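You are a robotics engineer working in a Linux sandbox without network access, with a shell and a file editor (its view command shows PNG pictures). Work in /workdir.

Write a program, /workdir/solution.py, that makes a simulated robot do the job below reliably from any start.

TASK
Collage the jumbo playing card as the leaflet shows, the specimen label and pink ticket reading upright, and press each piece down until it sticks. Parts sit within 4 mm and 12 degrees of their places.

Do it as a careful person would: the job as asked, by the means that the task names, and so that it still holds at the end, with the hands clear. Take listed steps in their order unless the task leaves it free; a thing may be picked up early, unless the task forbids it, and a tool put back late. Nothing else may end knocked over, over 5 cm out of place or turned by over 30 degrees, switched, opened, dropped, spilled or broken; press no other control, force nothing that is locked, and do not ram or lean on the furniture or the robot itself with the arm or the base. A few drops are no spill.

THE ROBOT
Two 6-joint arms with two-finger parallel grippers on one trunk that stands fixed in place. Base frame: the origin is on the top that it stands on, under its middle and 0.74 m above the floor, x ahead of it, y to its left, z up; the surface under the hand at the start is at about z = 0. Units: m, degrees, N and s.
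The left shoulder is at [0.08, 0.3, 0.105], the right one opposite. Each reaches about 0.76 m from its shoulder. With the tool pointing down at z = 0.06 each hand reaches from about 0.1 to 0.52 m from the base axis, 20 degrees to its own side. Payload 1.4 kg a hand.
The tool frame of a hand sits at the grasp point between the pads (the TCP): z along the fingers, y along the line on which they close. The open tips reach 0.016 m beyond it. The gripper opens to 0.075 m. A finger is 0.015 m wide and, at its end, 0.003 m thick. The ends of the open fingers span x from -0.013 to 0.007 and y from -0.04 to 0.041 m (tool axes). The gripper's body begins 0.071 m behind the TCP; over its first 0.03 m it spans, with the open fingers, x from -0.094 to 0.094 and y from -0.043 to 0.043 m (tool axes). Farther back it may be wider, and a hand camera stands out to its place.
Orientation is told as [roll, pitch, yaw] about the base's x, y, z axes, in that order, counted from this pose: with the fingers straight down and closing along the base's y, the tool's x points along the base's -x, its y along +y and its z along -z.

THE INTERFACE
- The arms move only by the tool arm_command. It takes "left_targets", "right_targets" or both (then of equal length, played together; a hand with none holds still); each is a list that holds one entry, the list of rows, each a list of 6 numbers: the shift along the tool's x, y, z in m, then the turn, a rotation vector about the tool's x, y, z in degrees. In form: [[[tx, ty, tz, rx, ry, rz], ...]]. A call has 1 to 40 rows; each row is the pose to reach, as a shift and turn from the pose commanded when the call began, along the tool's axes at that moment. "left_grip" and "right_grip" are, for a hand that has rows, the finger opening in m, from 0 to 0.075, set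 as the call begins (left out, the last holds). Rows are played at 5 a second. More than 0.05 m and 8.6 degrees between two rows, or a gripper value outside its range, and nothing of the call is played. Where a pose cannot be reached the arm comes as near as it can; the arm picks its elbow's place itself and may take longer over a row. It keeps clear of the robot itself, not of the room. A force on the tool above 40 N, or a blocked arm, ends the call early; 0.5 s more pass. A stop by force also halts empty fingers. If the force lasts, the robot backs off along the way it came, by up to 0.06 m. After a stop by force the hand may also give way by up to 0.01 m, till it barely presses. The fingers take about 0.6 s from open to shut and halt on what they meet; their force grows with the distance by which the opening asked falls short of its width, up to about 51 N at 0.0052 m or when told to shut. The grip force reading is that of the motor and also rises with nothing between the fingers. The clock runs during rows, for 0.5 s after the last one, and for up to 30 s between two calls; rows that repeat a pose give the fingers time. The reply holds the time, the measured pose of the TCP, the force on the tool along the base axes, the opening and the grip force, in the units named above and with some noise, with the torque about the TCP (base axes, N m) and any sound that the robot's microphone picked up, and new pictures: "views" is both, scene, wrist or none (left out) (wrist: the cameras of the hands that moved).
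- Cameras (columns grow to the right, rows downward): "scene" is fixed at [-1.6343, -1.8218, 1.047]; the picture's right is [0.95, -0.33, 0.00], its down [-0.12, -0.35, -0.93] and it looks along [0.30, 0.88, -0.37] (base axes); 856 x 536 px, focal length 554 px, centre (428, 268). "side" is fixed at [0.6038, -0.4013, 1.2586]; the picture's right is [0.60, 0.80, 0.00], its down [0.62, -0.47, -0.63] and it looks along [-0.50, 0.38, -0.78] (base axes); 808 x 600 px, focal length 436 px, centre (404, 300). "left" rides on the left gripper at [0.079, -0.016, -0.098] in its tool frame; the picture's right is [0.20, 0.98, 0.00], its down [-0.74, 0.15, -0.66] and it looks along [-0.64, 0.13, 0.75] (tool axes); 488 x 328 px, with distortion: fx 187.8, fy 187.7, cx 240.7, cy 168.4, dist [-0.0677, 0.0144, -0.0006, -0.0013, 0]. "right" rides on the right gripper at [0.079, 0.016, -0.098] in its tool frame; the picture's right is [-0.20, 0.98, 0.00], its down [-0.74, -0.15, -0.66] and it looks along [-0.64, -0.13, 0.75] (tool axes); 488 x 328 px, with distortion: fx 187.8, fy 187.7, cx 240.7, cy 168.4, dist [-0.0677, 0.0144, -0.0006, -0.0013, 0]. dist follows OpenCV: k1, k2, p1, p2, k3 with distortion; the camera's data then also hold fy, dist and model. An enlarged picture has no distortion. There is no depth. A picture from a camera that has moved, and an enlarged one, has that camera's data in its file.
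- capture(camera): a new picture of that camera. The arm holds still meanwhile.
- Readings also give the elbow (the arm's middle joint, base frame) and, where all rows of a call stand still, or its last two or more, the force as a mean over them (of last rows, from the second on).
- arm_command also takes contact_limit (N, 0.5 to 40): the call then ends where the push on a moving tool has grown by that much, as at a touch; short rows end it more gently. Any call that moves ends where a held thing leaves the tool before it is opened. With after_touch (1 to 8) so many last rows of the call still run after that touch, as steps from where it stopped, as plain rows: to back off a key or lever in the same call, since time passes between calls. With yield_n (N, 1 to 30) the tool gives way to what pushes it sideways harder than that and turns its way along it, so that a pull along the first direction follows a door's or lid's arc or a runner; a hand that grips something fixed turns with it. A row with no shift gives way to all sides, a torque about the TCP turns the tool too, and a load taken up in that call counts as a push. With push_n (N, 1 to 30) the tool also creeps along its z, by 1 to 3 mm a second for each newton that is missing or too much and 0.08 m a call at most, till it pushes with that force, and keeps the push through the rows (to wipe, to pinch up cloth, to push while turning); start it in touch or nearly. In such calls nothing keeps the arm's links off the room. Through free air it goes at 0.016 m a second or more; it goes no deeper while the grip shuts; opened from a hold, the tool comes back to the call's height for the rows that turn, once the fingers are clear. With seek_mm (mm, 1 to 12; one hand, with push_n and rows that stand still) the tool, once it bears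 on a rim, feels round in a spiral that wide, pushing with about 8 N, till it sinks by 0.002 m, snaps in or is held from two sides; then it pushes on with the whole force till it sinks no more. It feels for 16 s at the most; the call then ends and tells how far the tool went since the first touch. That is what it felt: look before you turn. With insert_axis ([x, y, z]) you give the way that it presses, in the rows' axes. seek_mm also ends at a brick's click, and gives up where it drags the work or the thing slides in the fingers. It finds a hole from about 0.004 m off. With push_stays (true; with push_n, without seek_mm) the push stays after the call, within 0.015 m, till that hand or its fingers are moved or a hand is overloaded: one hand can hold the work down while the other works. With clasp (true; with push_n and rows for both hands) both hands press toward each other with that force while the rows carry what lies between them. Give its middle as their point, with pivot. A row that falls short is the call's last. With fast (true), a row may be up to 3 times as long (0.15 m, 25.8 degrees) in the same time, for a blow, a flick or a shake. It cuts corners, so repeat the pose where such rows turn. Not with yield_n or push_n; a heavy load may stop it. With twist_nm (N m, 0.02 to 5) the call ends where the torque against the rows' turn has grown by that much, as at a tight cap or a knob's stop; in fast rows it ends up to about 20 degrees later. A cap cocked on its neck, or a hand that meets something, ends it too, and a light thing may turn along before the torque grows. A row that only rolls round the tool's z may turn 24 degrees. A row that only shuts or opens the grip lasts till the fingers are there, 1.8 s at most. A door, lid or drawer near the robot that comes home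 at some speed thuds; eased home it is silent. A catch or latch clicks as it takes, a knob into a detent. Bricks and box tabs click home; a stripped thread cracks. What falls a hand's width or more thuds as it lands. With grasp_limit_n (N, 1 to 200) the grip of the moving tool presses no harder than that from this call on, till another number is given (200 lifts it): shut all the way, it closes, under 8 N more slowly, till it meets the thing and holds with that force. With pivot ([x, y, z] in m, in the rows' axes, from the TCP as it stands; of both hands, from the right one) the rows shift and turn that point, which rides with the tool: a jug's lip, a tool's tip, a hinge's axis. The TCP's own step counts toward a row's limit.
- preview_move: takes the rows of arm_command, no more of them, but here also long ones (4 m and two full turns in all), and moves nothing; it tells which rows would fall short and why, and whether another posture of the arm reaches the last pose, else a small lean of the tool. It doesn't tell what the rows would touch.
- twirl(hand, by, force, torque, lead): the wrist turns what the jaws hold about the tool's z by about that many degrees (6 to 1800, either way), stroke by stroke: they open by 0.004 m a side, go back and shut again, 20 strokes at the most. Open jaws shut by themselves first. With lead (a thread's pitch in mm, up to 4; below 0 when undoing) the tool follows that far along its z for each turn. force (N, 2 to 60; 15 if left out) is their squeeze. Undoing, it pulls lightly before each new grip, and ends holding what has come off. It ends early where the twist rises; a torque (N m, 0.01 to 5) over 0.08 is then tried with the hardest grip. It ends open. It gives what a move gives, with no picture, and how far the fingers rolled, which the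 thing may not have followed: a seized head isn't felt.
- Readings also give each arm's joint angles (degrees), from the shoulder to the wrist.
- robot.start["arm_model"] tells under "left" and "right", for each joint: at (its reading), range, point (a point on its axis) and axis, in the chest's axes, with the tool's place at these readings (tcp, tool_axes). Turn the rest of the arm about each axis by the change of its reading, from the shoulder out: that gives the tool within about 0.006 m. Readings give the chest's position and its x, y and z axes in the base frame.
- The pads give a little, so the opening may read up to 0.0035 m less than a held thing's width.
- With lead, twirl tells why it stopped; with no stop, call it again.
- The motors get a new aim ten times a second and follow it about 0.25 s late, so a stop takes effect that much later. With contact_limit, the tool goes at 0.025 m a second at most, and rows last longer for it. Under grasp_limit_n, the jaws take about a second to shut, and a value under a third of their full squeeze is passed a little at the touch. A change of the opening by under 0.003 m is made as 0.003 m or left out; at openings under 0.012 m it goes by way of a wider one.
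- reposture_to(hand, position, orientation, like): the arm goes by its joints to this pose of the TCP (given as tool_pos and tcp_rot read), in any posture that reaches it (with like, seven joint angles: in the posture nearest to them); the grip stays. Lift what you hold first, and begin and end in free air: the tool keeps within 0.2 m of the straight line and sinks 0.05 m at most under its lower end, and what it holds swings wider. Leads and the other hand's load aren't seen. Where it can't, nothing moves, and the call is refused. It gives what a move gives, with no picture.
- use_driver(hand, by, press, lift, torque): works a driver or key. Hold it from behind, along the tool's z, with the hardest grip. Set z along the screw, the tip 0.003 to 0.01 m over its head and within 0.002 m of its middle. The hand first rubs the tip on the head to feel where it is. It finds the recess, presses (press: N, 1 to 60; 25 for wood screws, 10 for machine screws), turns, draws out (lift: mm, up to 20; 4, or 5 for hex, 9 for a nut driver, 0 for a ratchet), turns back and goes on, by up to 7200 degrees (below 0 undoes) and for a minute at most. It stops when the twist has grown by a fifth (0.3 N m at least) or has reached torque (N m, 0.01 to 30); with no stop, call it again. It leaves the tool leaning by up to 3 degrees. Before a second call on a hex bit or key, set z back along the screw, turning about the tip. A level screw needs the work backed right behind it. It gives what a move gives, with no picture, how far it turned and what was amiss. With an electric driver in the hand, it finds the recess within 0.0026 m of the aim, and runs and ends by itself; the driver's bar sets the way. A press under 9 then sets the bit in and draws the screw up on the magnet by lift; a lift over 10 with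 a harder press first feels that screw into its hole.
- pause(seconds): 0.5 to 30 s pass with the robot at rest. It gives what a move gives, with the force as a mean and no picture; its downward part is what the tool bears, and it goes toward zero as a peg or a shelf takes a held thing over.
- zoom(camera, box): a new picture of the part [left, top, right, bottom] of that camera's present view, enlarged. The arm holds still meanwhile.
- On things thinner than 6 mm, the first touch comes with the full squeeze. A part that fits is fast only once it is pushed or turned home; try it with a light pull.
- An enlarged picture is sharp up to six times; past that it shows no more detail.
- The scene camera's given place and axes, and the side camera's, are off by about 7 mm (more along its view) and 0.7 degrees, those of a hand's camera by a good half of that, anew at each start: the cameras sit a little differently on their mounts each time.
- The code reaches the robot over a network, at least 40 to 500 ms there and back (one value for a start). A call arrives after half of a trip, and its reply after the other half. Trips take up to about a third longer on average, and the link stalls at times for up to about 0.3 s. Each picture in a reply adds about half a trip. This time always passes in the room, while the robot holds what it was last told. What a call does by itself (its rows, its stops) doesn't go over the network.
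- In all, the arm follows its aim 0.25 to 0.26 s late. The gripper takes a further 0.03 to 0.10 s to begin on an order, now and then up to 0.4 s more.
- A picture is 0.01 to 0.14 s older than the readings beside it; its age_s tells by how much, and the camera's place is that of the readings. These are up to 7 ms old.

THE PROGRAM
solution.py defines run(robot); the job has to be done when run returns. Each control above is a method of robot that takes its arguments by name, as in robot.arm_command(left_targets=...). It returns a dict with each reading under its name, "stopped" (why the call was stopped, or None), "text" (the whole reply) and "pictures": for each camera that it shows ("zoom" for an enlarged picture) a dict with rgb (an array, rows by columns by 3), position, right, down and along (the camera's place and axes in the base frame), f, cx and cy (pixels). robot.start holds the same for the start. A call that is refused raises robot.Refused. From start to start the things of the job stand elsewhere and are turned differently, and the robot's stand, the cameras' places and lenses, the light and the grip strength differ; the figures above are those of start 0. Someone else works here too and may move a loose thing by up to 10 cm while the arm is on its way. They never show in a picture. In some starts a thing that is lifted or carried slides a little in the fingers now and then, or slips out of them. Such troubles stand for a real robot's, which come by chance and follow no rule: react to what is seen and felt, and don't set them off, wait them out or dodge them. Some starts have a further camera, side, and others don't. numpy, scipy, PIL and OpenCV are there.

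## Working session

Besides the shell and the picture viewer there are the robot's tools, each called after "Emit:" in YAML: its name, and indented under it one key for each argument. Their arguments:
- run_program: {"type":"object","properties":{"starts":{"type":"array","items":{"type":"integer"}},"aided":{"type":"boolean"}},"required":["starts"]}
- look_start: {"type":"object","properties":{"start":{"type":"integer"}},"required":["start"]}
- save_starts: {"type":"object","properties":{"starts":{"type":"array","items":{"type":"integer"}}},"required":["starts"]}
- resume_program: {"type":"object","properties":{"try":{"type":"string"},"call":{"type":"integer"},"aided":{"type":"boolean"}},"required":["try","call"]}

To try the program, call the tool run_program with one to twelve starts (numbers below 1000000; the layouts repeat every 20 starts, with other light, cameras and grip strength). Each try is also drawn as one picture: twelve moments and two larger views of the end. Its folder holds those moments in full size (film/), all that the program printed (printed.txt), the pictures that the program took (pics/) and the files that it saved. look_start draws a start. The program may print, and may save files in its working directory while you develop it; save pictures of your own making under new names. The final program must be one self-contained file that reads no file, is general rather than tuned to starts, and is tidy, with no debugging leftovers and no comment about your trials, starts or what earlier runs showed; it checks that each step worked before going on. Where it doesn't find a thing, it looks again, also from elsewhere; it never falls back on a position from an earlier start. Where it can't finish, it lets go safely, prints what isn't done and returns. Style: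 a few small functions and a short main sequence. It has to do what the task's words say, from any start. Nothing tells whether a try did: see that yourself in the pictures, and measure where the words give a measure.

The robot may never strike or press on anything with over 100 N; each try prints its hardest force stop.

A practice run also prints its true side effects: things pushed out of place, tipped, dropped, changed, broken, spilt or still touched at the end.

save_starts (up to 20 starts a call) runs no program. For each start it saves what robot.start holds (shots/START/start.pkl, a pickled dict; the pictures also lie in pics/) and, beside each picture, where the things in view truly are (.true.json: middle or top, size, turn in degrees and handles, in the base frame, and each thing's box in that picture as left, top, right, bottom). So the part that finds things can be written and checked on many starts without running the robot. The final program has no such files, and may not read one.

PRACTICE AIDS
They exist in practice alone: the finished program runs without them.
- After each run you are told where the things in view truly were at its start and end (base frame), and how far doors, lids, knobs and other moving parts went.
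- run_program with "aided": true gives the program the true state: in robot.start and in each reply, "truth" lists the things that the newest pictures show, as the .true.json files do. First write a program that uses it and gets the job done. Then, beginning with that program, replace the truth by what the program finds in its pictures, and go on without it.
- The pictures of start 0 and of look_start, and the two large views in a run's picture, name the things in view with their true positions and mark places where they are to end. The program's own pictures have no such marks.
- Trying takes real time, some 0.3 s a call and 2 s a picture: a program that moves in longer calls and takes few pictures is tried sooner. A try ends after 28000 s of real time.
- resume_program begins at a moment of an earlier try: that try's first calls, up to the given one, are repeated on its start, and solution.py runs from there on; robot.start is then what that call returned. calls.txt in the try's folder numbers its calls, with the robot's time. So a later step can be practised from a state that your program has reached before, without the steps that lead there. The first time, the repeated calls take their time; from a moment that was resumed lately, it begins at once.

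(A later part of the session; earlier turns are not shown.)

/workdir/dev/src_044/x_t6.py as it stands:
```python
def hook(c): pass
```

```bash
cd /workdir/src; ls -la; cat mk.sh; sh mk.sh x_t6.py; wc -l ../solution.py; cat x_t11.py; cat x_t5.py
```

```text
total 148
drwxr-xr-x 2 agent agent  4096 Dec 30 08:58 .
drwxr-xr-x 8 agent agent  4096 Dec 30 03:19 ..
-rw-r--r-- 1 agent agent  1378 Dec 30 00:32 a_geom.py
-rw-r--r-- 1 agent agent 10215 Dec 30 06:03 b_arm.py
-rw-r--r-- 1 agent agent  5246 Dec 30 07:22 c_kit.py
-rw-r--r-- 1 agent agent 15208 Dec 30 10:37 d_vis.py
-rw-r--r-- 1 agent agent 23099 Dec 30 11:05 e_job.py
-rw-r--r-- 1 agent agent   288 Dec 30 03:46 mk.sh
-rw-r--r-- 1 agent agent   759 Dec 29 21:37 x_log.py
-rw-r--r-- 1 agent agent   788 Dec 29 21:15 x_t1.py
-rw-r--r-- 1 agent agent  1791 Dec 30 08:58 x_t10.py
-rw-r--r-- 1 agent agent   840 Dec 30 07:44 x_t11.py
-rw-r--r-- 1 agent agent  1190 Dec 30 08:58 x_t12.py
-rw-r--r-- 1 agent agent   672 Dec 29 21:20 x_t2.py
-rw-r--r-- 1 agent agent   469 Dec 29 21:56 x_t3.py
-rw-r--r-- 1 agent agent  1896 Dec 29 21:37 x_t4.py
-rw-r--r-- 1 agent agent  2335 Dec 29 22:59 x_t5.py
-rw-r--r-- 1 agent agent    18 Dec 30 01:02 x_t6.py
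-rw-r--r-- 1 agent agent   858 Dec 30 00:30 x_t7.py
-rw-r--r-- 1 agent agent   682 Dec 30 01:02 x_t8.py
-rw-r--r-- 1 agent agent   965 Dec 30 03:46 x_t9.py
-rw-r--r-- 1 agent agent 19957 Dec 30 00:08 z_atlas.py
cd /workdir/src; cat a_geom.py c_kit.py d_vis.py b_arm.py e_job.py z_atlas.py > ../dev/S.py; cat a_geom.py c_kit.py d_vis.py b_arm.py e_job.py x_log.py "$@" z_atlas.py > ../solution.py; python -c "import ast;ast.parse(open('../solution.py').read())"
python ../dev/names.py ../solution.py
1320 ../solution.py
DONE=5; LAST=[(0,0.03),(0.02,-0.02),(0.04,-0.1)]
_run=run
def run(robot):
    class R:
        Refused=robot.Refused
        def __getattr__(s,n): return getattr(robot,n)
    r=R(); st=dict(robot.start); pics={}
    for side in ('left','right'):
        rep=robot.capture(camera=side); pics[side]=rep['pictures'][side]
        st.update({k:v for k,v in rep.items() if k.startswith(side)})
    st['pictures']=pics; r.start=st; _run(r)
def hook(c):
    for p in c.parts[:DONE]: p.pose=p.place; p.sticks=True; c.stuck.append((p,p.place))
    for arm in c.arms: arm.adrift=True; arm.regain(); arm.grip(WIDE)
    c.survey()
    for p,xy in zip(c.parts[DONE:],LAST):
        p.lose(flat(*xy))
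    old=c.add
    def add(part):
        i=c.parts.index(part)
        return True if i<DONE else old(part) if i<DONE+len(LAST) else False
    c.add=add
def push(c,arm,part,depth,hold=5):
    top=arm.card@part.pose; goal=flat(*top[:3,3],yaw_of(arm.hand()))
    arm.go(raised(goal,8*MM),0); arm.grip(0,30); arm.settle(raised(goal,1.5*MM),1*MM); touch=arm.aim
    arm.play([arm.aim]*3); f0=np.array(arm.reply[arm.side+'_mean force'])
    arm.play([raised(touch,-d) for d in np.linspace(0,depth,int(depth/0.004)+2)[1:]]+[raised(touch,-depth)]*hold)
    print('PUSH',depth*1e3,f0,np.array(arm.reply[arm.side+'_mean force']),offset(goal,arm.hand())[:3]*1e3,[k for k in arm.reply if 'sound' in k])
    arm.play([raised(touch,-depth*s) for s in(0.75,0.5,0.25,0)]); arm.go(raised(goal,15*MM),pace=5*MM)
def shove(c,arm,part,hold,width,sg,depth):
    start=arm.card@part.pose@hold@flat(y=-sg*(width/2+6*MM),z=1.3*MM)
    arm.go(raised(start,12*MM),0); arm.grip(0,30); arm.settle(raised(start,4*MM),1*MM); arm.settle(start,0.7*MM)
    arm.play([arm.aim]*3); f0=np.array(arm.reply[arm.side+'_mean force']); a=arm.aim
    arm.play([a@flat(y=sg*d) for d in np.linspace(0,depth,int(depth/0.003)+2)[1:]]+[a@flat(y=sg*depth)]*10)
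    print('SHOVE',part.name,depth*1e3,f0,np.array(arm.reply[arm.side+'_mean force']),(inv(start)@arm.hand())[:3,3]*1e3,[k for k in arm.reply if 'sound' in k])
    arm.play([a@flat(y=sg*depth*s) for s in(0.75,0.5,0.25,0)]); arm.go(raised(start,16*MM),pace=5*MM)
    old=part.pose; arm.grip(WIDE); T=c.see_both(arm,part,arm.card@part.pose,14*MM); part.pose=inv(arm.card)@T
    print('\nMOVED',offset(old,part.pose)[:3]*1e3,'now off',offset(part.place,part.pose)[:3]*1e3); return norm(offset(old,part.pose)[:2])
def run(robot):
    robot=Log(robot)
    c=Collage(robot)
    for arm in c.arms: c.find_card(arm)
    def put(i,shift=(0,0)):
        part=c.parts[i]; robot.tag=part.name; c.find(part); part.grips=[0]; part.place=flat(shift[0]*MM,shift[1]*MM)@part.place
        arm,hold,width=c.plan(part); print(part.name,arm.side,'call',robot.n)
        held=c.pick(arm,part,hold,width); c.lay(arm,part,held); c.check(arm,part); return arm,part,hold,width
    arm,part,hold,width=put(3,(10,0)); push(c,arm,part,30*MM); shove(c,arm,part,hold,width,1,19*MM); c.stuck.append((part,part.pose))
    arm,part,hold,width=put(0,(3,0))
    for d in (0,4,7,10):
        if d: push(c,arm,part,d*MM)
        if shove(c,arm,part,hold,width,1,17*MM)<0.8*MM: break
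    for a in c.arms: rest(a)
```

```bash
cd /workdir/src; cat e_job.py
```

```text
BOARD = -2 * MM
# Each part comes on a stand that is this share of its length and width.
STAND = 0.6
TRAVEL, SWING = 30 * MM, 90 * MM
CLEARANCE = 5 * MM
TOUCHING = 1.5 * MM
PLAY = 9 * MM
PRESS = 10
STRETCHED = 0.435
TRIES = 9
AHEAD = (0.34, 0)
# Where a hand looks from (x ahead, y toward its own side), counted from where the card is thought to lie.
CARD_LOOKOUTS = [(0, 0.05), (-0.07, 0.05), (0.06, 0.05), (0, 0.18), (-0.09, 0.18), (0, -0.04), (-0.09, -0.08)]
PART_LOOKOUTS = [(-0.05, 0.19), (0.06, 0.19), (0.06, 0.07), (-0.05, 0.07), (-0.12, 0.13), (-0.12, 0.27), (-0.03, 0.31),
                 (0.07, 0.29)]
# The ground behind the board in the card's frame, where the leaflet shows pictures of the parts.
LEAFLET = CORNERS * (0.3, 0.15, 0) + (0, 0.31, 0)
WAITING = (0.3, 0.44)
# Where a hand holds out a part to the other, and where in the card's frame a part is set down for another grip.
MEETINGS = {side: pose((0.29, way * 0.05, 0.2), (-way * 90 * DEG, 0, 0)) @ flat(yaw=(-way * 90 - 45) * DEG)
            for side, way in (("left", 1), ("right", -1))}
SPARE = (0, -0.108, 8 * MM)


def station(arm, spot, origin=(0, 0)):
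    return flat(origin[0] + spot[0], origin[1] + spot[1] * (1 if arm.side == "left" else -1), 0.09)


def alone(part):
    return [(part, np.eye(4))]


def surround(part, T, margin):
    """Corners of a box round the part."""
    return apply(T, CORNERS * [*part.size / 2 + margin, 0])


def travel(arm, goal, opening=None):
    """Up to the travelling height, across, and down to the goal. A hand that swings round needs more height."""
    here = arm.hand()
    height = TRAVEL if tilt_of(inv(here) @ goal) < 50 * DEG else SWING
    if norm(offset(here, goal)[:2]) > 10 * MM:
        if here[2, 3] < height - 5 * MM:
            arm.go(raised(here, height - here[2, 3]), pace=8 * MM)
        if goal[2, 3] < height - 5 * MM:
            arm.go(raised(goal, height - goal[2, 3]), opening)
    arm.go(goal, opening)


def clasp(arm, width):
    """Shuts the fingers on something of that width."""
    arm.grip(0)
    print("   grip", arm.opening() * 1e3, width * 1e3, arm.reply[arm.side + "_gripper_force"])  #DEV
    if not width - 4.5 * MM < arm.opening() < width + 2.5 * MM:
        raise Trouble("the grip missed")


def release(arm):
    """Opens the fingers a little and lifts them straight off."""
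    arm.taken_at = None
    arm.grip(arm.opening() + PLAY)
    arm.go(raised(arm.hand(), 14 * MM), pace=4 * MM)


def set_down(arm, part, T, held):
    """Lets go of the held part when it is at T in the card's frame."""
    goal = arm.card @ T @ inv(held)
    travel(arm, raised(goal, 8 * MM))
    arm.settle(goal, 2 * MM, 3 * MM)
    part.lose(T)
    release(arm)


def rest(arm):
    goal = station(arm, WAITING)
    if norm(offset(arm.hand(), goal)[:3]) > 0.03:
        travel(arm, goal, WIDE)


class Collage:
    """The job's state. A part's pose is kept in the card's frame, and each arm has its own idea of the card's."""

    def __init__(self, robot):
        self.arms = [Arm(robot, "left"), Arm(robot, "right")]
        self.card, *self.parts = unpack_kit()
        self.stuck, self.card_lost = [(self.card, np.eye(4))], False

    def use(self, arm):
        for other in self.arms:
            if other is not arm:
                rest(other)
        return arm

    def nearest(self, point):
        return min(self.arms, key=lambda arm: arm.stretch(point))

    def spot(self, arm, view, members, plane, reach, rim=PRINT_RIM, tries=1):
        """Looks for a group all over a view and makes sure with a close one. Gives its pose or None."""
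        part, hiders, view = members[0][0], view.hiders, copy.copy(view)
        scale = min(0.8 / MM, 12 / part.radius) if reach > 0.1 else min(1.8 / MM, 24 / part.radius)
        enough = FAINT if part is self.card else GOOD + 0.04 if part.blank else FOUND
        turns = all_turns(part, scale)[:1 if part.alike > 2 and rim > 0 else None]
        for _ in range(tries):
            score, guess = search(view, plane, members, reach, turns, scale, rim, whiteness if part.blank else tints)[0]
            if score < (0.38 if tries == 1 else 0.2):
                break
            close = arm.look(surround(part, guess, 12 * MM))
            close.hiders = hiders
            likeness, T = (trace if part.blank else identify)(close, guess, members, 10 * MM)
            if likeness > GOOD and part.alike == 2 and not part.blank:
                likeness, T = either_way(close, (likeness, T), members, arm.card @ part.place)
            print("  spot", part.name, "back" * part.blank, "%.2f %.2f" % (score, likeness), T[:3, 3] * 1e3, round(yaw_of(T) / DEG, 1), round(tilt_of(T) / DEG, 1))  #DEV
            if likeness > enough and abs(T[2, 3]) < 0.035:
                return T
            view.hiders = view.hiders + [apply(guess, part.solid * 0.7)]
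        return None

    def find_card(self, arm, origin):
        self.use(arm)
        for spot in CARD_LOOKOUTS:
            travel(arm, station(arm, spot, origin))
            if arm.mount is arm.given_mount and not arm.find_mount():
                continue
            view = arm.look()
            card = self.spot(arm, view, self.stuck, view.middle(0), 0.17)
            if card is not None:
                arm.level(card)
                print("card", arm.side, arm.card[:3, 3] * 1e3, yaw_of(arm.card) / DEG, "error", turn_of(arm.error) / DEG)  #DEV
                return
        raise Trouble("the playing card is not to be seen")

    def survey(self):
        """Finds the card with both hands. The loose parts then have to be looked for anew."""
        self.card_lost, origin = False, AHEAD
        for arm in self.arms:
            self.find_card(arm, origin)
            origin = arm.card[:2, 3]
            arm.leaflet = apply(arm.card, LEAFLET) if arm.leaflet is None else arm.leaflet
        for part in self.parts[len(self.stuck) - 1:]:
            part.pose = None

    def seek(self, arm, view, part, plane, reach, tries):
        """Looks for a part in a view. One that has been moved may also lie on the collage, or face down."""
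        ways = [(part, PRINT_RIM), (part, INSIDE), (part.back(), PRINT_RIM)]
        for side, rim in ways[:1 if part.last is None else None]:
            T = self.spot(arm, view, alone(side), plane, reach, rim, tries)
            if T is not None:
                part.pose = inv(arm.card) @ (T if side is part else T @ OVER)
                view.hiders.append(apply(T, side.solid * 1.3))
                return

    def scan(self, arm, spot):
        """Looks from a lookout for all parts whose places are not known."""
        self.use(arm)
        travel(arm, station(arm, spot, arm.card[:2, 3]), WIDE)
        view = arm.look()
        view.hiders += [apply(arm.card @ part.pose, part.solid * 1.3) for part in self.parts if part.pose is not None]
        view.hiders += [apply(arm.card, self.card.solid), arm.leaflet]
        for part in self.parts:
            if part.pose is None:
                self.seek(arm, view, part, view.middle(8 * MM), 0.17, 1)

    def scan_near(self, part, point):
        """Looks closely round a point of the card's frame, on the board and on the collage alike."""
        arm = self.use(self.nearest(point))
        plane = flat(*apply(arm.card, point)[:2], 6 * MM)
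        travel(arm, flat(0.03, 0, 0.04) @ plane, WIDE)
        view = arm.look(apply(plane, CORNERS * (0.06 + part.radius)))
        likeness, card = track(view, arm.card, self.stuck, 20 * MM)
        view.hiders += self.twins(card if likeness > FAINT else arm.card, part)
        self.seek(arm, view, part, plane, 0.06, 3)

    def twins(self, card, part):
        return [apply(card @ at, other.solid) for other, at in self.stuck if other.name == part.name]

    def find(self, part):
        """Looks in one place after another until the part is found: first where it was last."""
        for point in [] if part.last is None else [part.last, np.zeros(3)]:
            if part.pose is None:
                self.scan_near(part, point)
        for spot, arm in itertools.product(PART_LOOKOUTS, self.arms):
            if part.pose is None:
                self.scan(arm, spot)
        if part.pose is None:
            part.last = part.place[:3, 3]
            raise Trouble("it is not to be seen")

    def plan(self, part, places):
        """Chooses how to bring the part to one of the (place, cost) pairs. Gives the arm, the hand's pose over the
        part as if it lay level, the opening that the part fills, and that place.

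        Best is an upright hand, a level line between the fingers, room for their tips, and a grip not yet tried."""
        options = []
        for arm, (angle, aside, cost), flip in itertools.product(self.arms, part.lines(), (0, 180)):
            line, width = part.hold((angle + flip - 90) * DEG, aside * MM)
            cost += (30 * arm.stretch(part.pose[:3, 3]) + 300 * max(0, arm.stretch(part.place[:3, 3]) - STRETCHED)
                     + 2 * abs(yaw_of(arm.card @ places[0][0] @ line)) + abs((part.pose @ line)[2, 1]) / DEG
                     + 5 * np.clip(self.overlap(laid_flat(part.pose) @ line, width) / MM, 0, 3)
                     + 8 * part.tried.count((arm, angle, flip)))
            options += [(cost + abs(lean) + more, (arm, angle, flip), line @ pose(turn=(0, lean * DEG, 0)), width, place)
                        for lean in range(-18, 19, 6) for place, more in places]
        options.sort(key=lambda option: option[0])
        for needed, (_, grip, hold, width, place) in itertools.product((7 * DEG, 2.5 * DEG), options):
            arm, taken = grip[0], laid_flat(part.pose) @ hold
            ends = [arm.card @ taken, arm.card @ place @ inv(part.pose) @ taken]
            if all(arm.room(raised(end, up)) > needed for end in ends for up in (12 * MM, 0)):
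                part.tried.append(grip)
                return arm, hold, width, place
        raise Trouble("out of reach")

    def follow(self, arm, view, part, guess, reach, enough):
        """The pose of a part that should be near the guess. Unless it is alike enough there, any turn is tried."""
        view = copy.copy(view)
        view.hiders = view.hiders + (self.twins(arm.card, part) if arm.taken_at is None else [])
        likeness, T = track(view, guess, alone(part), reach)
        if likeness < enough:
            other = identify(view, guess, alone(part), reach)
            print("   again %.2f %.2f" % (likeness, other[0]), end="")  #DEV
            likeness, T = other if other[0] > likeness + 0.02 else (likeness, T)
        print("   like %.2f" % likeness, end="")  #DEV
        if likeness < GOOD:
            part.lose(inv(arm.card) @ guess)
            raise Trouble("it is not where it should be")
        return T

    def see_loose(self, arm, part, reach):
        guess = arm.card @ part.pose
        if tilt_of(guess) < 8 * DEG:
            guess = laid_flat(guess)
        view = arm.look(surround(part, guess, reach))
        T = self.follow(arm, view, part, guess, reach, SURE)
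        print("   loose", T[:3, 3] * 1e3, "%.1f" % (yaw_of(T) / DEG), "tilt %.1f" % (tilt_of(T) / DEG), "moved", offset(guess, T)[:3] * 1e3)  #DEV
        part.pose = inv(arm.card) @ (laid_flat(T) if tilt_of(T) < 3 * DEG else T)
        if part.last is None:
            part.stand = raised(part.pose, -THICK)

    def pick(self, arm, part, hold, width):
        """Takes the part by its edges. Gives its pose in the hand.

        Away from the card heights are less sure, and touching the board is better than gripping too high."""
        def grasp():
            goal = laid_flat(part.pose) @ hold
            least_bite = 1.5 * MM if norm(goal[:2, 3]) < 0.08 else THICK
            return arm.card @ raised(goal, np.clip(self.overlap(goal, width) + 0.4 * MM, 0, BITE - least_bite))

        self.see_loose(arm, part, 25 * MM)
        arm.settle(raised(grasp(), 8 * MM), 2 * MM, opening=width + PLAY)
        for _ in range(4):
            self.see_loose(arm, part, 6 * MM)
            print("   pick gap", offset(arm.hand(), grasp())[:3] * 1e3)  #DEV
            if arm.is_at(grasp(), 1.2 * MM):
                break
            arm.settle(grasp(), 0.9 * MM)
        clasp(arm, width)
        arm.taken_at = arm.q
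        held = inv(arm.hand()) @ arm.card @ part.pose
        held[1, 3] = inv(hold)[1, 3]
        return held

    def see_both(self, arm, part, guess):
        """Looks at the collage and at a part on or above its place. Gives the part's pose."""
        around = [surround(part, T, max(12 * MM, 30 * MM - part.size.min() / 2)) for T in (guess, arm.card @ part.place)]
        view = arm.look(np.vstack(around))
        T = self.follow(arm, view, part, guess, 8 * MM, FOUND)
        view.hiders.append(apply(T, part.solid))
        likeness, card = track(view, arm.card, self.stuck, 15 * MM)
        print("   both %.2f" % likeness, end=" ")  #DEV
        self.card_lost = likeness < FAINT or card[2, 3] > 12 * MM
        if self.card_lost:
            part.sticks |= likeness > FAINT
            raise Trouble("the card is not where it lay" if likeness < FAINT else "the card comes up with it")
        old = arm.card  #DEV
        fix = arm.level(card)
        print("card moved", offset(old, arm.card)[[0, 1, 5]] * [1e3, 1e3, 57.3], "fix", offset(view.hand, fix @ view.hand)[2:5] * [1e3, 57.3, 57.3], end=" ")  #DEV
        return fix @ T

    def overlap(self, hand, opening):
        """How deep the fingertips of a hand posed in the card's frame would be in what lies below them."""
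        tips = apply(hand, np.array([(x * MM, side * (opening / 2 + y * MM), 0)
                                     for x in (-6, 0, 6) for y in (1, 4, 7) for side in (1, -1)]))
        tops = [(part.outline[:, :2], at) for part, at in self.stuck]
        tops += [(CORNERS[:, :2] * part.size * STAND / 2, part.stand) for part in self.parts
                 if part.last is not None and part.stand is not None]
        under = [at[2, 3] for outline, at in tops for tip in apply(inv(at), tips)
                 if cv2.pointPolygonTest(outline.astype(np.float32), tip[:2], True) > -2 * MM]
        return max([BOARD, *under]) - tips[:, 2].min()

    def lay(self, arm, part, held):
        """Carries the held part to its place and lets go of it just above.

        It may slide in the fingers on the way, but a fit that puts it below their tips is a misreading."""
        travel(arm, raised(arm.card @ part.place @ inv(held), 20 * MM))
        for step in range(8):
            T = self.see_both(arm, part, arm.hand() @ held)
            seen = inv(arm.hand()) @ T
            held = seen if seen[2, 3] > 0 else held
            lift = max(CLEARANCE, self.overlap(part.place @ inv(held), arm.opening()) + 2.5 * MM)
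            goal = raised(arm.card @ part.place @ inv(held), lift)
            print("held", held[:3, 3] * 1e3, turn_of(held) / DEG, "lift %.1f" % (lift * 1e3), "gap", offset(arm.hand(), goal)[:3] * 1e3)  #DEV
            if arm.is_at(goal, 1.1 * MM, lift - TOUCHING):
                break
            if step == 0:
                arm.settle(raised(goal, 4 * MM), 2 * MM)
            else:
                arm.settle(goal, 0.8 * MM, lift - TOUCHING)
        part.lose(inv(arm.card) @ arm.hand())
        release(arm)

    def check(self, arm, part):
        """Makes sure, with the hand above it, that the part lies in its place."""
        arm.grip(WIDE)
        T = self.see_both(arm, part, arm.card @ part.place)
        part.pose = inv(arm.card) @ T
        gap = offset(part.place, part.pose)  #DEV
        print("\n   CHECK", part.name, gap[:3] * 1e3, gap[3:] / DEG)  #DEV
        if not part.in_place(1 if part.sticks else 0.7):
            raise Trouble("it lies askew")

    def press(self, arm, part):
        """Presses the part's middle with the shut fingers, with their lower edge if they lean."""
        top = arm.hand()
        edge = np.array([np.clip(-top[2, 0] / (5 * DEG), -1, 1) * 6 * MM, 0, 0])
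        top[:3, 3] += [*(arm.card @ part.pose)[:2, 3], part.place[2, 3]] - apply(top, edge)
        arm.grip(0, 30)
        if arm.opening() > 4 * MM:
            raise Trouble("the fingers do not shut")
        arm.go(raised(top, 10 * MM), pace=6 * MM)
        arm.settle(raised(top, 2.5 * MM), 1.2 * MM, 2 * MM)
        part.sticks = True
        for depth in (26 * MM, 34 * MM, 42 * MM):
            force = arm.bear_down(depth)
            print("   press %2.0f" % (depth * 1e3), np.array(arm.reply[arm.side + "_wrist_force"]), offset(top, arm.hand())[:3] * 1e3)  #DEV
            if force > PRESS:
                break
        gap = offset(top, arm.hand())
        arm.go(raised(arm.hand(), 3 * MM), pace=2 * MM)
        arm.go(raised(arm.hand(), 14 * MM), pace=4 * MM)
        if force < PRESS or norm(gap[:3]) > 7 * MM:
            raise Trouble("the press did not bear on it")

    def pick_back(self, arm, back, hold, width):
        """Takes a part that lies face down. No print tells its height, so the fingertips go down till they bear."""
        T = arm.card @ back.pose
        for height, reach in ((22 * MM, 25 * MM), (14 * MM, 8 * MM)):
            travel(arm, raised(T @ hold, height), WIDE)
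            likeness, T = trace(arm.look(surround(back, T, reach)), T, alone(back), reach)
            print("   trace %.2f" % likeness, T[:3, 3] * 1e3, yaw_of(T) / DEG)  #DEV
            if likeness < SHADED:
                raise Trouble("its back is not where it should be")
        arm.settle(raised(T @ hold, 9 * MM), 1.2 * MM, opening=width + PLAY)
        arm.bear_down(16 * MM)
        print("   bears", offset(T @ hold, arm.hand())[:3] * 1e3, arm.reply[arm.side + "_wrist_force"])  #DEV
        arm.go(arm.hand())
        clasp(arm, width)
        arm.taken_at = arm.q
        return inv(raised(hold, BITE - THICK))

    def turn_over(self, part):
        """One hand picks up a part that lies face down. The other takes it from the far side and sets it down."""
        back = part.back()
        back.pose = raised(part.pose @ OVER, self.overlap(part.pose @ OVER, 0) + THICK)
        part.lose(back.pose)
        giver, hold, width, _ = self.plan(back, [(back.pose, 0)])
        print(part.name, "back", giver.side, turn_of(hold) / DEG, "call", giver.robot.n)  #DEV
        held = self.pick_back(self.use(giver), back, hold, width) @ OVER
        taker = self.arms[giver is self.arms[0]]
        held = self.hand_over(giver, taker, part, held)
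        set_down(self.use(taker), part, flat(*SPARE, yaw_of(inv(taker.card) @ held)), held)

    def hand_over(self, giver, taker, part, held):
        """The taker comes at the part's face and takes it from the giver. Gives the part's pose in its hand."""
        travel(giver, MEETINGS[giver.side])
        giver.settle(MEETINGS[giver.side], 3 * MM)
        T = giver.hand() @ held
        try:
            for gap, reach in ((55 * MM, 30 * MM), (20 * MM, 15 * MM), (8 * MM, 6 * MM), (0.7 * MM, 6 * MM)):
                hold, width = part.hold_opposite(inv(T) @ giver.hand())
                taker.settle(T @ hold @ flat(z=gap), 0.8 * MM + gap / 15, opening=width + PLAY)
                old = T  #DEV
                T = self.follow(taker, taker.look(surround(part, T, reach)), part, T, reach, SURE)
                print("   met", offset(old, T) * [1e3, 1e3, 1e3, 57, 57, 57], "in hand", (inv(taker.hand()) @ T)[:3, 3] * 1e3, "call", taker.robot.n)  #DEV
            held = inv(taker.hand()) @ T
            clasp(taker, width)
            giver.taken_at = None
            giver.grip(WIDE)
        finally:
            if giver.taken_at is not None:
                taker.grip(WIDE)
            taker.go(taker.hand() @ flat(z=55 * MM), pace=5 * MM)
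        return held

    def stick(self, part):
        """Lays a part and presses it down. Tells whether it got so far, or had first to be set down for another grip."""
        if self.card_lost or self.arms[-1].card is None:
            self.survey()
        self.find(part)
        if part.pose[2, 2] < 0:
            self.turn_over(part)
            return False
        turn = yaw_of(inv(part.pose) @ part.place)
        spares = [(flat(*SPARE, yaw_of(part.pose) + share * turn), 30 - 20 * share)
                  for share in (0.75, 0.5, 0.25) if abs(turn) > 60 * DEG]
        arm, hold, width, place = self.plan(part, [(part.place, 0), *spares])
        print(part.name, arm.side, turn_of(hold) / DEG, "call", arm.robot.n, "to spare" * (place is not part.place))  #DEV
        travel(self.use(arm), raised(arm.card @ laid_flat(part.pose) @ hold, 22 * MM), WIDE)
        if place is not part.place:
            set_down(arm, part, place, self.pick(arm, part, hold, width))
            return False
        if not part.in_place(2 if part.sticks else 0.7):
            self.lay(arm, part, self.pick(arm, part, hold, width))
        if arm.stretch(part.place[:3, 3]) > STRETCHED:
            arm = self.use(self.nearest(part.place[:3, 3]))
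            travel(arm, raised(flat(*(arm.card @ part.place)[:3, 3]), 18 * MM), WIDE)
        self.check(arm, part)
        self.press(arm, part)
        self.check(arm, part)
        self.stuck.append((part, part.pose))
        return True

    def let_go(self, part):
        """Frees the hands. A part that is still held goes back to where it was taken."""
        for arm in self.arms:
            if arm.taken_at is not None and arm.opening() < 6 * MM:
                part.lose(inv(arm.card) @ arm.hand())
                arm.taken_at = None
            if arm.adrift:
                arm.regain()
            if arm.taken_at is not None:
                back = arm.forward(arm.taken_at, arm.error)[0]
                part.lose(inv(arm.card) @ back)
                travel(self.use(arm), raised(back, 9 * MM))
                arm.settle(raised(back, 2.5 * MM), 1 * MM, 2 * MM)
            if arm.opening() < WIDE - 5 * MM:
                release(arm)

    def add(self, part):
        """Sticks one part into its place, starting afresh when a step fails. Tells whether it got there."""
        for _ in range(TRIES):
            try:
                self.let_go(part)
                if self.stick(part):
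                    return True
            except Trouble as trouble:
                print(f"{part.name}: {trouble}")
                print("TROUBLE", part.name, trouble, "call", self.arms[0].robot.n)  #DEV
        with contextlib.suppress(Trouble):
            self.let_go(part)
        return False

    def withdraw(self):
        for arm in self.arms * 2:
            with contextlib.suppress(Trouble):
                if arm.adrift:
                    arm.regain()
                rest(arm)


def run(robot):
    robot = Log(robot)  #DEV
    collage = Collage(robot)
    hook(collage)  #DEV
    for part in collage.parts:
        robot.tag = part.name  #DEV
        if not collage.add(part):
            break
    collage.withdraw()
    left = [part.name for part in collage.parts[len(collage.stuck) - 1:]]
    print("Not done: " + ", ".join(left) if left else "All pieces are in their places and pressed down.")
```

```bash
cd /workdir/src; cat b_arm.py; cat a_geom.py; cat c_kit.py; cat x_log.py
```

```text
DOWN = pose(turn=(0, np.pi, 0))
# The hand frame lies between the ends of the fingers: z up, y along the closing line.
HAND = pose((-1 * MM, 0, 16 * MM)) @ DOWN
JOINTS = [0, 1, 3, 4, 5, 6]
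WIDE = 0.075
LEAST_ELBOW = 36 * DEG
CARD_HEIGHT = 12 * MM


class Arm:
    """An arm and its camera. Poses are those of the hand frame, with heights counted from the card's face."""

    def __init__(self, robot, side):
        self.robot, self.side = robot, side
        model, chest = robot.start["arm_model"][side], np.array(robot.start["chest position"])
        self.rest = np.array(model["at"])[JOINTS] * DEG
        self.low, self.high = np.array(model["range"])[JOINTS].T * DEG
        self.low[2] = max(self.low[2], LEAST_ELBOW)
        self.points = np.array(model["point"])[JOINTS] + chest
        self.axes = np.array(model["axis"])[JOINTS]
        self.axes /= norm(self.axes, axis=1, keepdims=True)
        self.home = pose(model["tcp"] + chest, turn_of(np.array(model["tool_axes"]).T)) @ HAND
        self.friction = np.array([[0.5, 1.05, 0.7, 0.6, 0.6, 0.6], [0.5, 1.3, 0.9, 0.65, 0.6, 0.6]]) * DEG
        self.error = np.eye(4)
        self.note(robot.start)
        self.aim = self.read()
        self.lens = robot.start["pictures"][side]
        self.given_mount = self.mount = inv(self.aim) @ camera_pose(self.lens)
        self.card, self.leaflet, self.taken_at, self.adrift = None, None, None, False

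    def call(self, control, **arguments):
        try:
            return getattr(self.robot, control)(**arguments)
        except self.robot.Refused as refusal:
            raise Trouble(refusal)

    def forward(self, q, error=None):
        """The hand's pose and Jacobian at these joint angles: as read, or with an error ahead of the last joint."""
        T, error = (np.eye(4), np.eye(4)) if error is None else (flat(z=-CARD_HEIGHT), error)
        axes, points = [], []
        for axis, point, angle, before in zip(self.axes, self.points, q - self.rest, [np.eye(4)] * 5 + [error]):
            T = T @ before
            axes.append(T[:3, :3] @ axis)
            points.append(apply(T, point))
            T = T @ turned(np.eye(4), axis * angle, point)
        T = T @ self.home
        return T, np.vstack([np.cross(axes, T[:3, 3] - points).T, np.transpose(axes)])

    def solve(self, goal, error=None, q=None):
        """Joint angles for a pose, and how far they keep from their limits."""
        q = self.rest if q is None else q
        for _ in range(30):
            T, J = self.forward(q, error)
            step = np.linalg.solve(J.T @ J + 1e-5 * np.eye(6), J.T @ offset(T, goal))
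            q = q + step * min(1, 0.5 / (abs(step).max() + 1e-9))
            if abs(step).max() < 1e-4:
                return q, min(*(q - self.low), *(self.high - q))
        return q, -np.pi

    def stretch(self, point):
        """How far a point of the card's frame is from the shoulder."""
        return norm((apply(self.card, point) - self.points[0])[:2])

    def room(self, goal):
        return self.solve(goal, self.error)[1]

    def reach(self, goal):
        """Joint angles for the goal, with the fingers leaning outward where the wrist needs it."""
        across = np.cross(goal[:3, 3] - self.points[0], (0, 0, 1))
        for lean in np.arange(0, 40, 2) * DEG:
            q, room = self.solve(turned(goal, across / norm(across) * lean, goal[:3, 3]), self.error)
            if room > 2 * DEG:
                return q
        raise Trouble("out of reach")

    def read(self):
        turn = Rotation.from_euler("xyz", self.reply[self.side + "_tcp_rot"], degrees=True).as_rotvec()
        return pose(self.reply[self.side + "_tool_pos"], turn) @ DOWN @ HAND

    def note(self, reply):
        self.reply = reply
        self.q = self.solve(self.read(), q=np.array(reply[self.side + "_joint angles"])[JOINTS] * DEG)[0]

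    def hand(self):
        return self.forward(self.q, self.error)[0]

    def opening(self):
        return self.reply[self.side + "_width"]

    def play(self, poses, opening=None, **options):
        rows = [np.r_[D[:3, 3], turn_of(D) / DEG] for D in HAND @ inv(self.aim) @ np.array(poses) @ inv(HAND)]
        lead_in = min(int(max(norm(rows[0][:3]) / 0.03, norm(rows[0][3:]) / 7)), 4)
        rows = [*np.linspace(0, rows[0], lead_in + 2)[1:-1], *rows]
        options[self.side + "_targets"] = [np.array(rows).tolist()]
        if opening is not None:
            options[self.side + "_grip"] = min(opening, WIDE)
        self.note(self.call("arm_command", **options))
        self.aim = poses[-1]
        if self.reply["stopped"] or "out of reach" in self.reply["text"]:
            print("CUT", self.reply["stopped"], self.reply["text"][:200])  #DEV
            self.adrift = True
            raise Trouble(self.reply["stopped"] or "out of reach")

    def regain(self):
        """After a call was cut short, the aim is not known: rises into free air and takes a new one."""
        for _ in range(6):
            if self.hand()[2, 3] < 60 * MM:
                self.aim = self.read()
                with contextlib.suppress(Trouble):
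                    self.play([raised(self.aim, height * MM) for height in range(5, 35, 5)])
        self.aim = self.forward(self.reach(raised(self.hand(), 20 * MM)))[0]
        tool = self.aim @ inv(HAND) @ inv(DOWN)
        angles = Rotation.from_rotvec(turn_of(tool)).as_euler("xyz", degrees=True)
        self.note(self.call("reposture_to", hand=self.side, position=list(tool[:3, 3]), orientation=list(angles),
                            like=self.reply[self.side + "_joint angles"]))
        self.adrift = False

    def grip(self, opening, force=10):
        self.play([self.aim] * 6, opening, grasp_limit_n=force)

    def path(self, goal, pace):
        """Joint angles on the way to the goal, and how far ahead of them each joint's friction needs the aim."""
        end = self.reach(goal)
        way = np.sign(end - self.q) * (abs(end - self.q) > 0.08 * DEG)
        count = max(2, norm(offset(self.hand(), goal)[:3]) / pace + 1, abs(end - self.q).max() / (4 * DEG) + 1)
        load = np.array([1, norm((goal[:3, 3] - self.points[0])[:2]) / 0.35, 1, 1, 1, 1])
        return np.linspace(self.q, end, min(int(count), 34) + 1)[1:], way * load * np.where(way > 0, *self.friction), way

    def go(self, goal, opening=None, pace=20 * MM):
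        """Moves through free air and learns the joints' friction from how far they fall short."""
        path, ahead, way = self.path(goal, pace)
        aims = [*path + ahead, path[-1] + ahead, path[-1] + (self.friction[0] - self.friction[1]) / 2]
        self.play([self.forward(q)[0] for q in aims], opening)
        if norm(offset(self.hand(), goal)[:3]) > 22 * MM:
            self.adrift = True
            raise Trouble("the arm is held back")
        short = np.clip((path[-1] - self.q) * way, -0.4 * DEG, 0.4 * DEG)
        self.friction = np.clip(self.friction + 0.3 * short * [way > 0, way < 0], 0, 2 * DEG)

    def bear_down(self, depth):
        """Aims that far below the hand and holds still. Gives the force with which it is held up."""
        path, ahead, _ = self.path(raised(self.hand(), -depth), 4 * MM)
        self.play([self.forward(q + ahead)[0] for q in [*path] + [path[-1]] * 8])
        return self.reply[self.side + "_wrist_force"][2]

    def is_at(self, goal, slack, clearance=None):
        """Whether the hand is at the goal. With a clearance it may be lower, and must stay once that is used up."""
        gap = offset(self.hand(), goal)
        if clearance and gap[2] > 0:
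            if gap[2] > clearance:
                return True
            gap[2] = 0
        return norm(gap[:2]) < slack and abs(gap[2]) < 1.2 * slack and norm(gap[3:]) < 2.5 * DEG

    def settle(self, goal, slack, clearance=None, opening=None):
        """Nears the goal in small steps. If something keeps the hand from it, that is not taken for friction."""
        friction = self.friction
        for _ in range(8):
            self.go(goal, opening, pace=6 * MM)
            if self.is_at(goal, slack, clearance):
                return
        self.friction = friction

    def look(self, points=None):
        """A view that holds these points, or else all that the camera sees."""
        size = np.array(self.lens["rgb"].shape[1::-1])
        middle, half = size / 2, size / 2
        if points is not None:
            rays = apply(inv(self.hand() @ self.mount), points)
            rays = np.clip(rays[:, :2] / rays[:, 2:], -1.5, 1.5)
            spread = np.sum(rays ** 2, axis=1, keepdims=True)
            rays *= 1 + self.lens["dist"][0] * spread + self.lens["dist"][1] * spread ** 2
            pixels = rays * self.lens["f"] + (self.lens["cx"], self.lens["cy"])
            half = half * np.clip((np.ptp(pixels, axis=0) / size).max(), 1 / 6, 1)
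            middle = np.clip((pixels.min(0) + pixels.max(0)) / 2, half, size - half)
        picture = self.call("zoom", camera=self.side, box=[*middle - half, *middle + half])["pictures"]["zoom"]
        self.q = self.solve(camera_pose(picture) @ inv(self.given_mount), q=self.q)[0]
        hand = self.hand()
        return View(picture, hand, self.mount, [apply(hand, solid) for solid in finger_solids(self.opening())])

    def find_mount(self):
        """Fits the camera's true place on the hand to the outline of the open fingers."""
        solids = finger_solids(self.opening())
        view = self.look(apply(self.hand(), np.vstack(solids[::2]) * 1.15))
        mount, share = fit_outline(view, solids, self.given_mount)
        print("mount", self.side, offset(self.given_mount, mount)[:3] * 1e3, round(share, 2))  #DEV
        if share > 0.7:
            self.mount = mount
        return share > 0.7

    def level(self, card):
        """Corrects the hand's pose so that the card as seen lies level at height 0. Gives that correction."""
        fix = turned(np.eye(4), np.cross(card[:3, 2], (0, 0, 1)), self.hand()[:3, 3])
        fix = raised(fix, -(fix @ card)[2, 3])
        wrist = self.forward(np.r_[self.q[:5], self.rest[5]], np.eye(4))[0] @ inv(self.home)
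        self.error = inv(wrist) @ fix @ wrist @ self.error
        self.card = fix @ card
        return fix
import base64
import contextlib
import copy
import itertools

import cv2
import numpy as np
from numpy.linalg import inv, norm
from scipy.optimize import least_squares
from scipy.spatial.transform import Rotation

MM = 0.001
DEG = np.pi / 180
CORNERS = np.array([(1, 1, 0), (-1, 1, 0), (-1, -1, 0), (1, -1, 0)])


class Trouble(Exception):
    """A step did not work."""


def pose(shift=(0, 0, 0), turn=(0, 0, 0)):
    """A 4 x 4 pose from a shift and a rotation vector."""
    T = np.eye(4)
    T[:3, :3] = cv2.Rodrigues(np.array(turn, float))[0]
    T[:3, 3] = shift
    return T


def flat(x=0.0, y=0.0, z=0.0, yaw=0.0):
    return pose((x, y, z), (0, 0, yaw))


def turn_of(T):
    return Rotation.from_matrix(T[:3, :3]).as_rotvec()


def yaw_of(T):
    return np.arctan2(T[1, 0] - T[0, 1], T[0, 0] + T[1, 1])


def tilt_of(T):
    return np.arccos(np.clip(T[2, 2], -1, 1))


def apply(T, points):
    return points @ T[:3, :3].T + T[:3, 3]


def raised(T, height):
    return flat(z=height) @ T


def laid_flat(T):
    return flat(*T[:3, 3], yaw_of(T))


def offset(T, goal):
    """The shift and the turn, in base axes, that take T to the goal."""
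    return np.r_[goal[:3, 3] - T[:3, 3], turn_of(goal @ inv(T))]


def turned(T, turn, about):
    """T turned by a rotation vector in base axes about a point."""
    return pose(about) @ pose(turn=turn) @ pose(-about) @ T


THICK = 4 * MM
BITE = 5 * MM
PRINT_RIM = 2 * MM
OVER = pose((0, 0, -THICK), (0, np.pi, 0))
ANY_WAY = range(0, 180, 18)
BIRD = [(-15.2, -13), (-9.2, -0.6), (-8, 3.5), (-5.1, 6.7), (1.7, 9), (3.1, 13.2), (5.9, 15.7), (9.4, 16.1),
        (13.4, 14.1), (15.4, 10), (15, 6.3), (13, 3.5), (13.4, -1), (12.2, -5.9), (8.2, -10), (2.9, -11.6),
        (-4.1, -11), (-12.4, -15.7)]

# The kit in the leaflet's order, in mm and degrees: name, shape, size, places on the card (right, up, turn),
# layer, the lines along which the fingers may close on it, and in how many turns the leaflet draws it alike.
KIT = [
    ("playing card", "box", (85, 124), [(0, 0, 0)], 0, [], 1),
    ("sky panel", "box", (56, 84), [(8, 13, 0)], 1, [0], 1),
    ("lace border", "box", (80, 12), [(0, -54, 0)], 1, [90], 2),
    ("script strip", "box", (15, 69), [(-31.5, 5.5, 0)], 1, [0], 1),
    ("pink ticket", "box", (26, 13), [(13.5, -39, 0)], 1, [0, 90], 1),
    ("specimen label", "box", (34, 13), [(-21, -39, 0)], 1, [0, 90], 1),
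    ("leaf", "almond", (25, 12), [(-6, -22.1, -8), (22, -22.1, 8)], 2, [90], 2),
    ("cornflower", "round", (33, 33), [(8, 1.6, 0)], 2, ANY_WAY, 20),
    ("finch", "bird", (31, 32), [(8.3, 37, 0)], 2, [46], 1),
    ("wing", "almond", (20, 12), [(9, 35.5, 40)], 3, [90], 2),
    ("number label", "box", (38, 12), [(-31.6, 17.1, 90)], 2, [90], 2),
    ("white flower", "round", (23, 23), [(8, 1.6, 0)], 3, ANY_WAY, 14),
    ("yellow centre", "round", (13, 13), [(8, 1.6, 0)], 4, ANY_WAY, 20),
]


class Part:
    """A flat part. Its frame lies in the middle of its top: x to the print's right, y to the print's top."""

    def __init__(self, name, shape, size, place, layer, grips, alike, art):
        self.name, self.grips, self.alike, self.art, self.blank = name, grips, alike, art, False
        self.size = np.array(size) * MM
        self.scale = art.shape[1] / (self.size[0] + 2 * PRINT_RIM)
        self.place = flat(place[0] * MM, place[1] * MM, layer * THICK, place[2] * DEG)
        around = np.linspace(0, 2 * np.pi, 40, endpoint=False)
        outline = {"box": CORNERS[:, :2] * self.size / 2,
                   "round": np.c_[np.cos(around), np.sin(around)] * self.size / 2,
                   "almond": np.c_[np.cos(around), np.sin(around) * abs(np.sin(around)) ** 0.45] * self.size / 2,
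                   "bird": np.array(BIRD) * MM}[shape]
        self.outline = np.c_[outline, np.zeros(len(outline))]
        self.solid = np.vstack([self.outline, self.outline - (0, 0, THICK)])
        self.radius, self.long = norm(outline, axis=1).max(), self.size.max() > 60 * MM
        self.pose, self.last, self.stand, self.tried, self.sticks = None, None, None, [], False

    def back(self):
        """Its white back as a part of its own, which is known by its outline alone."""
        back = copy.copy(self)
        back.outline, back.solid = self.outline * (-1, 1, 1), self.solid * (-1, 1, 1)
        back.grips, back.blank, back.art = [-angle for angle in self.grips], True, np.full_like(self.art, 150)
        pixels = back.outline[:, :2] * (1, -1) * self.scale + (np.array(self.art.shape[1::-1]) - 1) / 2
        cv2.fillPoly(back.art, [np.round(pixels * 16).astype(np.int32)], (250, 250, 250), shift=4)
        return back

    def lines(self):
        """Where it may be gripped: the line's angle, the shift along the fingers' edges in mm, and the cost of that.

        A part that has fallen may lie against something, and need a poorer grip."""
        lines = [(angle, aside, 4 * abs(aside)) for angle in self.grips for aside in (0, 3, -3)]
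        poorer = [(self.grips[0], 20, 20), (self.grips[0], -20, 20)] if self.long else [(self.grips[0] + 90, 0, 20)]
        return lines if self.last is None else lines + poorer

    def hold(self, yaw, aside=0.0):
        """The pose in the part's frame of a hand that takes it, and the opening that the part fills."""
        low, high = np.sort(apply(flat(yaw=-yaw), self.outline)[:, 1])[[0, -1]]
        return flat(yaw=yaw) @ flat(aside, (low + high) / 2, -BITE), high - low

    def hold_opposite(self, other):
        """The same for a hand that takes it from another at its back: crosswise, or a long part beside that one."""
        yaw, square = yaw_of(other @ DOWN) + (180 if self.long else 90) * DEG, self.grips[0] * DEG
        if self.alike <= 2:
            yaw = square + round((yaw - square) / (90 * DEG)) * 90 * DEG
        along = (flat(yaw=-yaw) @ other)[0, 3]
        return self.hold(yaw, self.long * (along + 22 * MM * (1 if along < -5 * MM else -1)))

    def in_place(self, share):
        """Whether it lies within that share of the tolerance."""
        gap = offset(self.place, self.pose) / share
        return norm(gap[:2]) < 4 * MM and norm(gap[3:]) < 12 * DEG

    def lose(self, T):
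        """Forgets where the part lies, but not where it was last."""
        self.pose, self.last = None, T[:3, 3]


def unpack_kit():
    parts = []
    for (name, shape, size, places, *rest), text in zip(KIT, PRINTS.split("\n\n")):
        art = cv2.imdecode(np.frombuffer(base64.b64decode(text), np.uint8), cv2.IMREAD_COLOR)[..., ::-1]
        parts += [Part(name, shape, size, place, *rest, art.astype(np.float32)) for place in places]
    return parts
import pickle
np.set_printoptions(precision=1,suppress=True,linewidth=200)
class Log:
    def __init__(s,robot):
        s.robot=robot; s.start=robot.start; s.Refused=robot.Refused; s.n=0; s.f=open('log.pkl','wb'); s.tag=''
        s.put('start',{},robot.start)
    def put(s,name,kw,r):
        r=dict(r); r['pictures']={c:{k:v for k,v in p.items() if k!='rgb'} for c,p in r.get('pictures',{}).items()}
        pickle.dump((s.n,s.tag,name,kw,r),s.f); s.f.flush(); s.n+=1
    def __getattr__(s,name):
        def call(**kw):
            r=getattr(s.robot,name)(**kw); s.put(name,kw,r); return r
        return call
import builtins
_dbg=[]
def print(*a,**k):
    if not _dbg: _dbg.append(open('dbg.txt','w'))
    builtins.print(*a,file=_dbg[0],flush=True,**k)
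```

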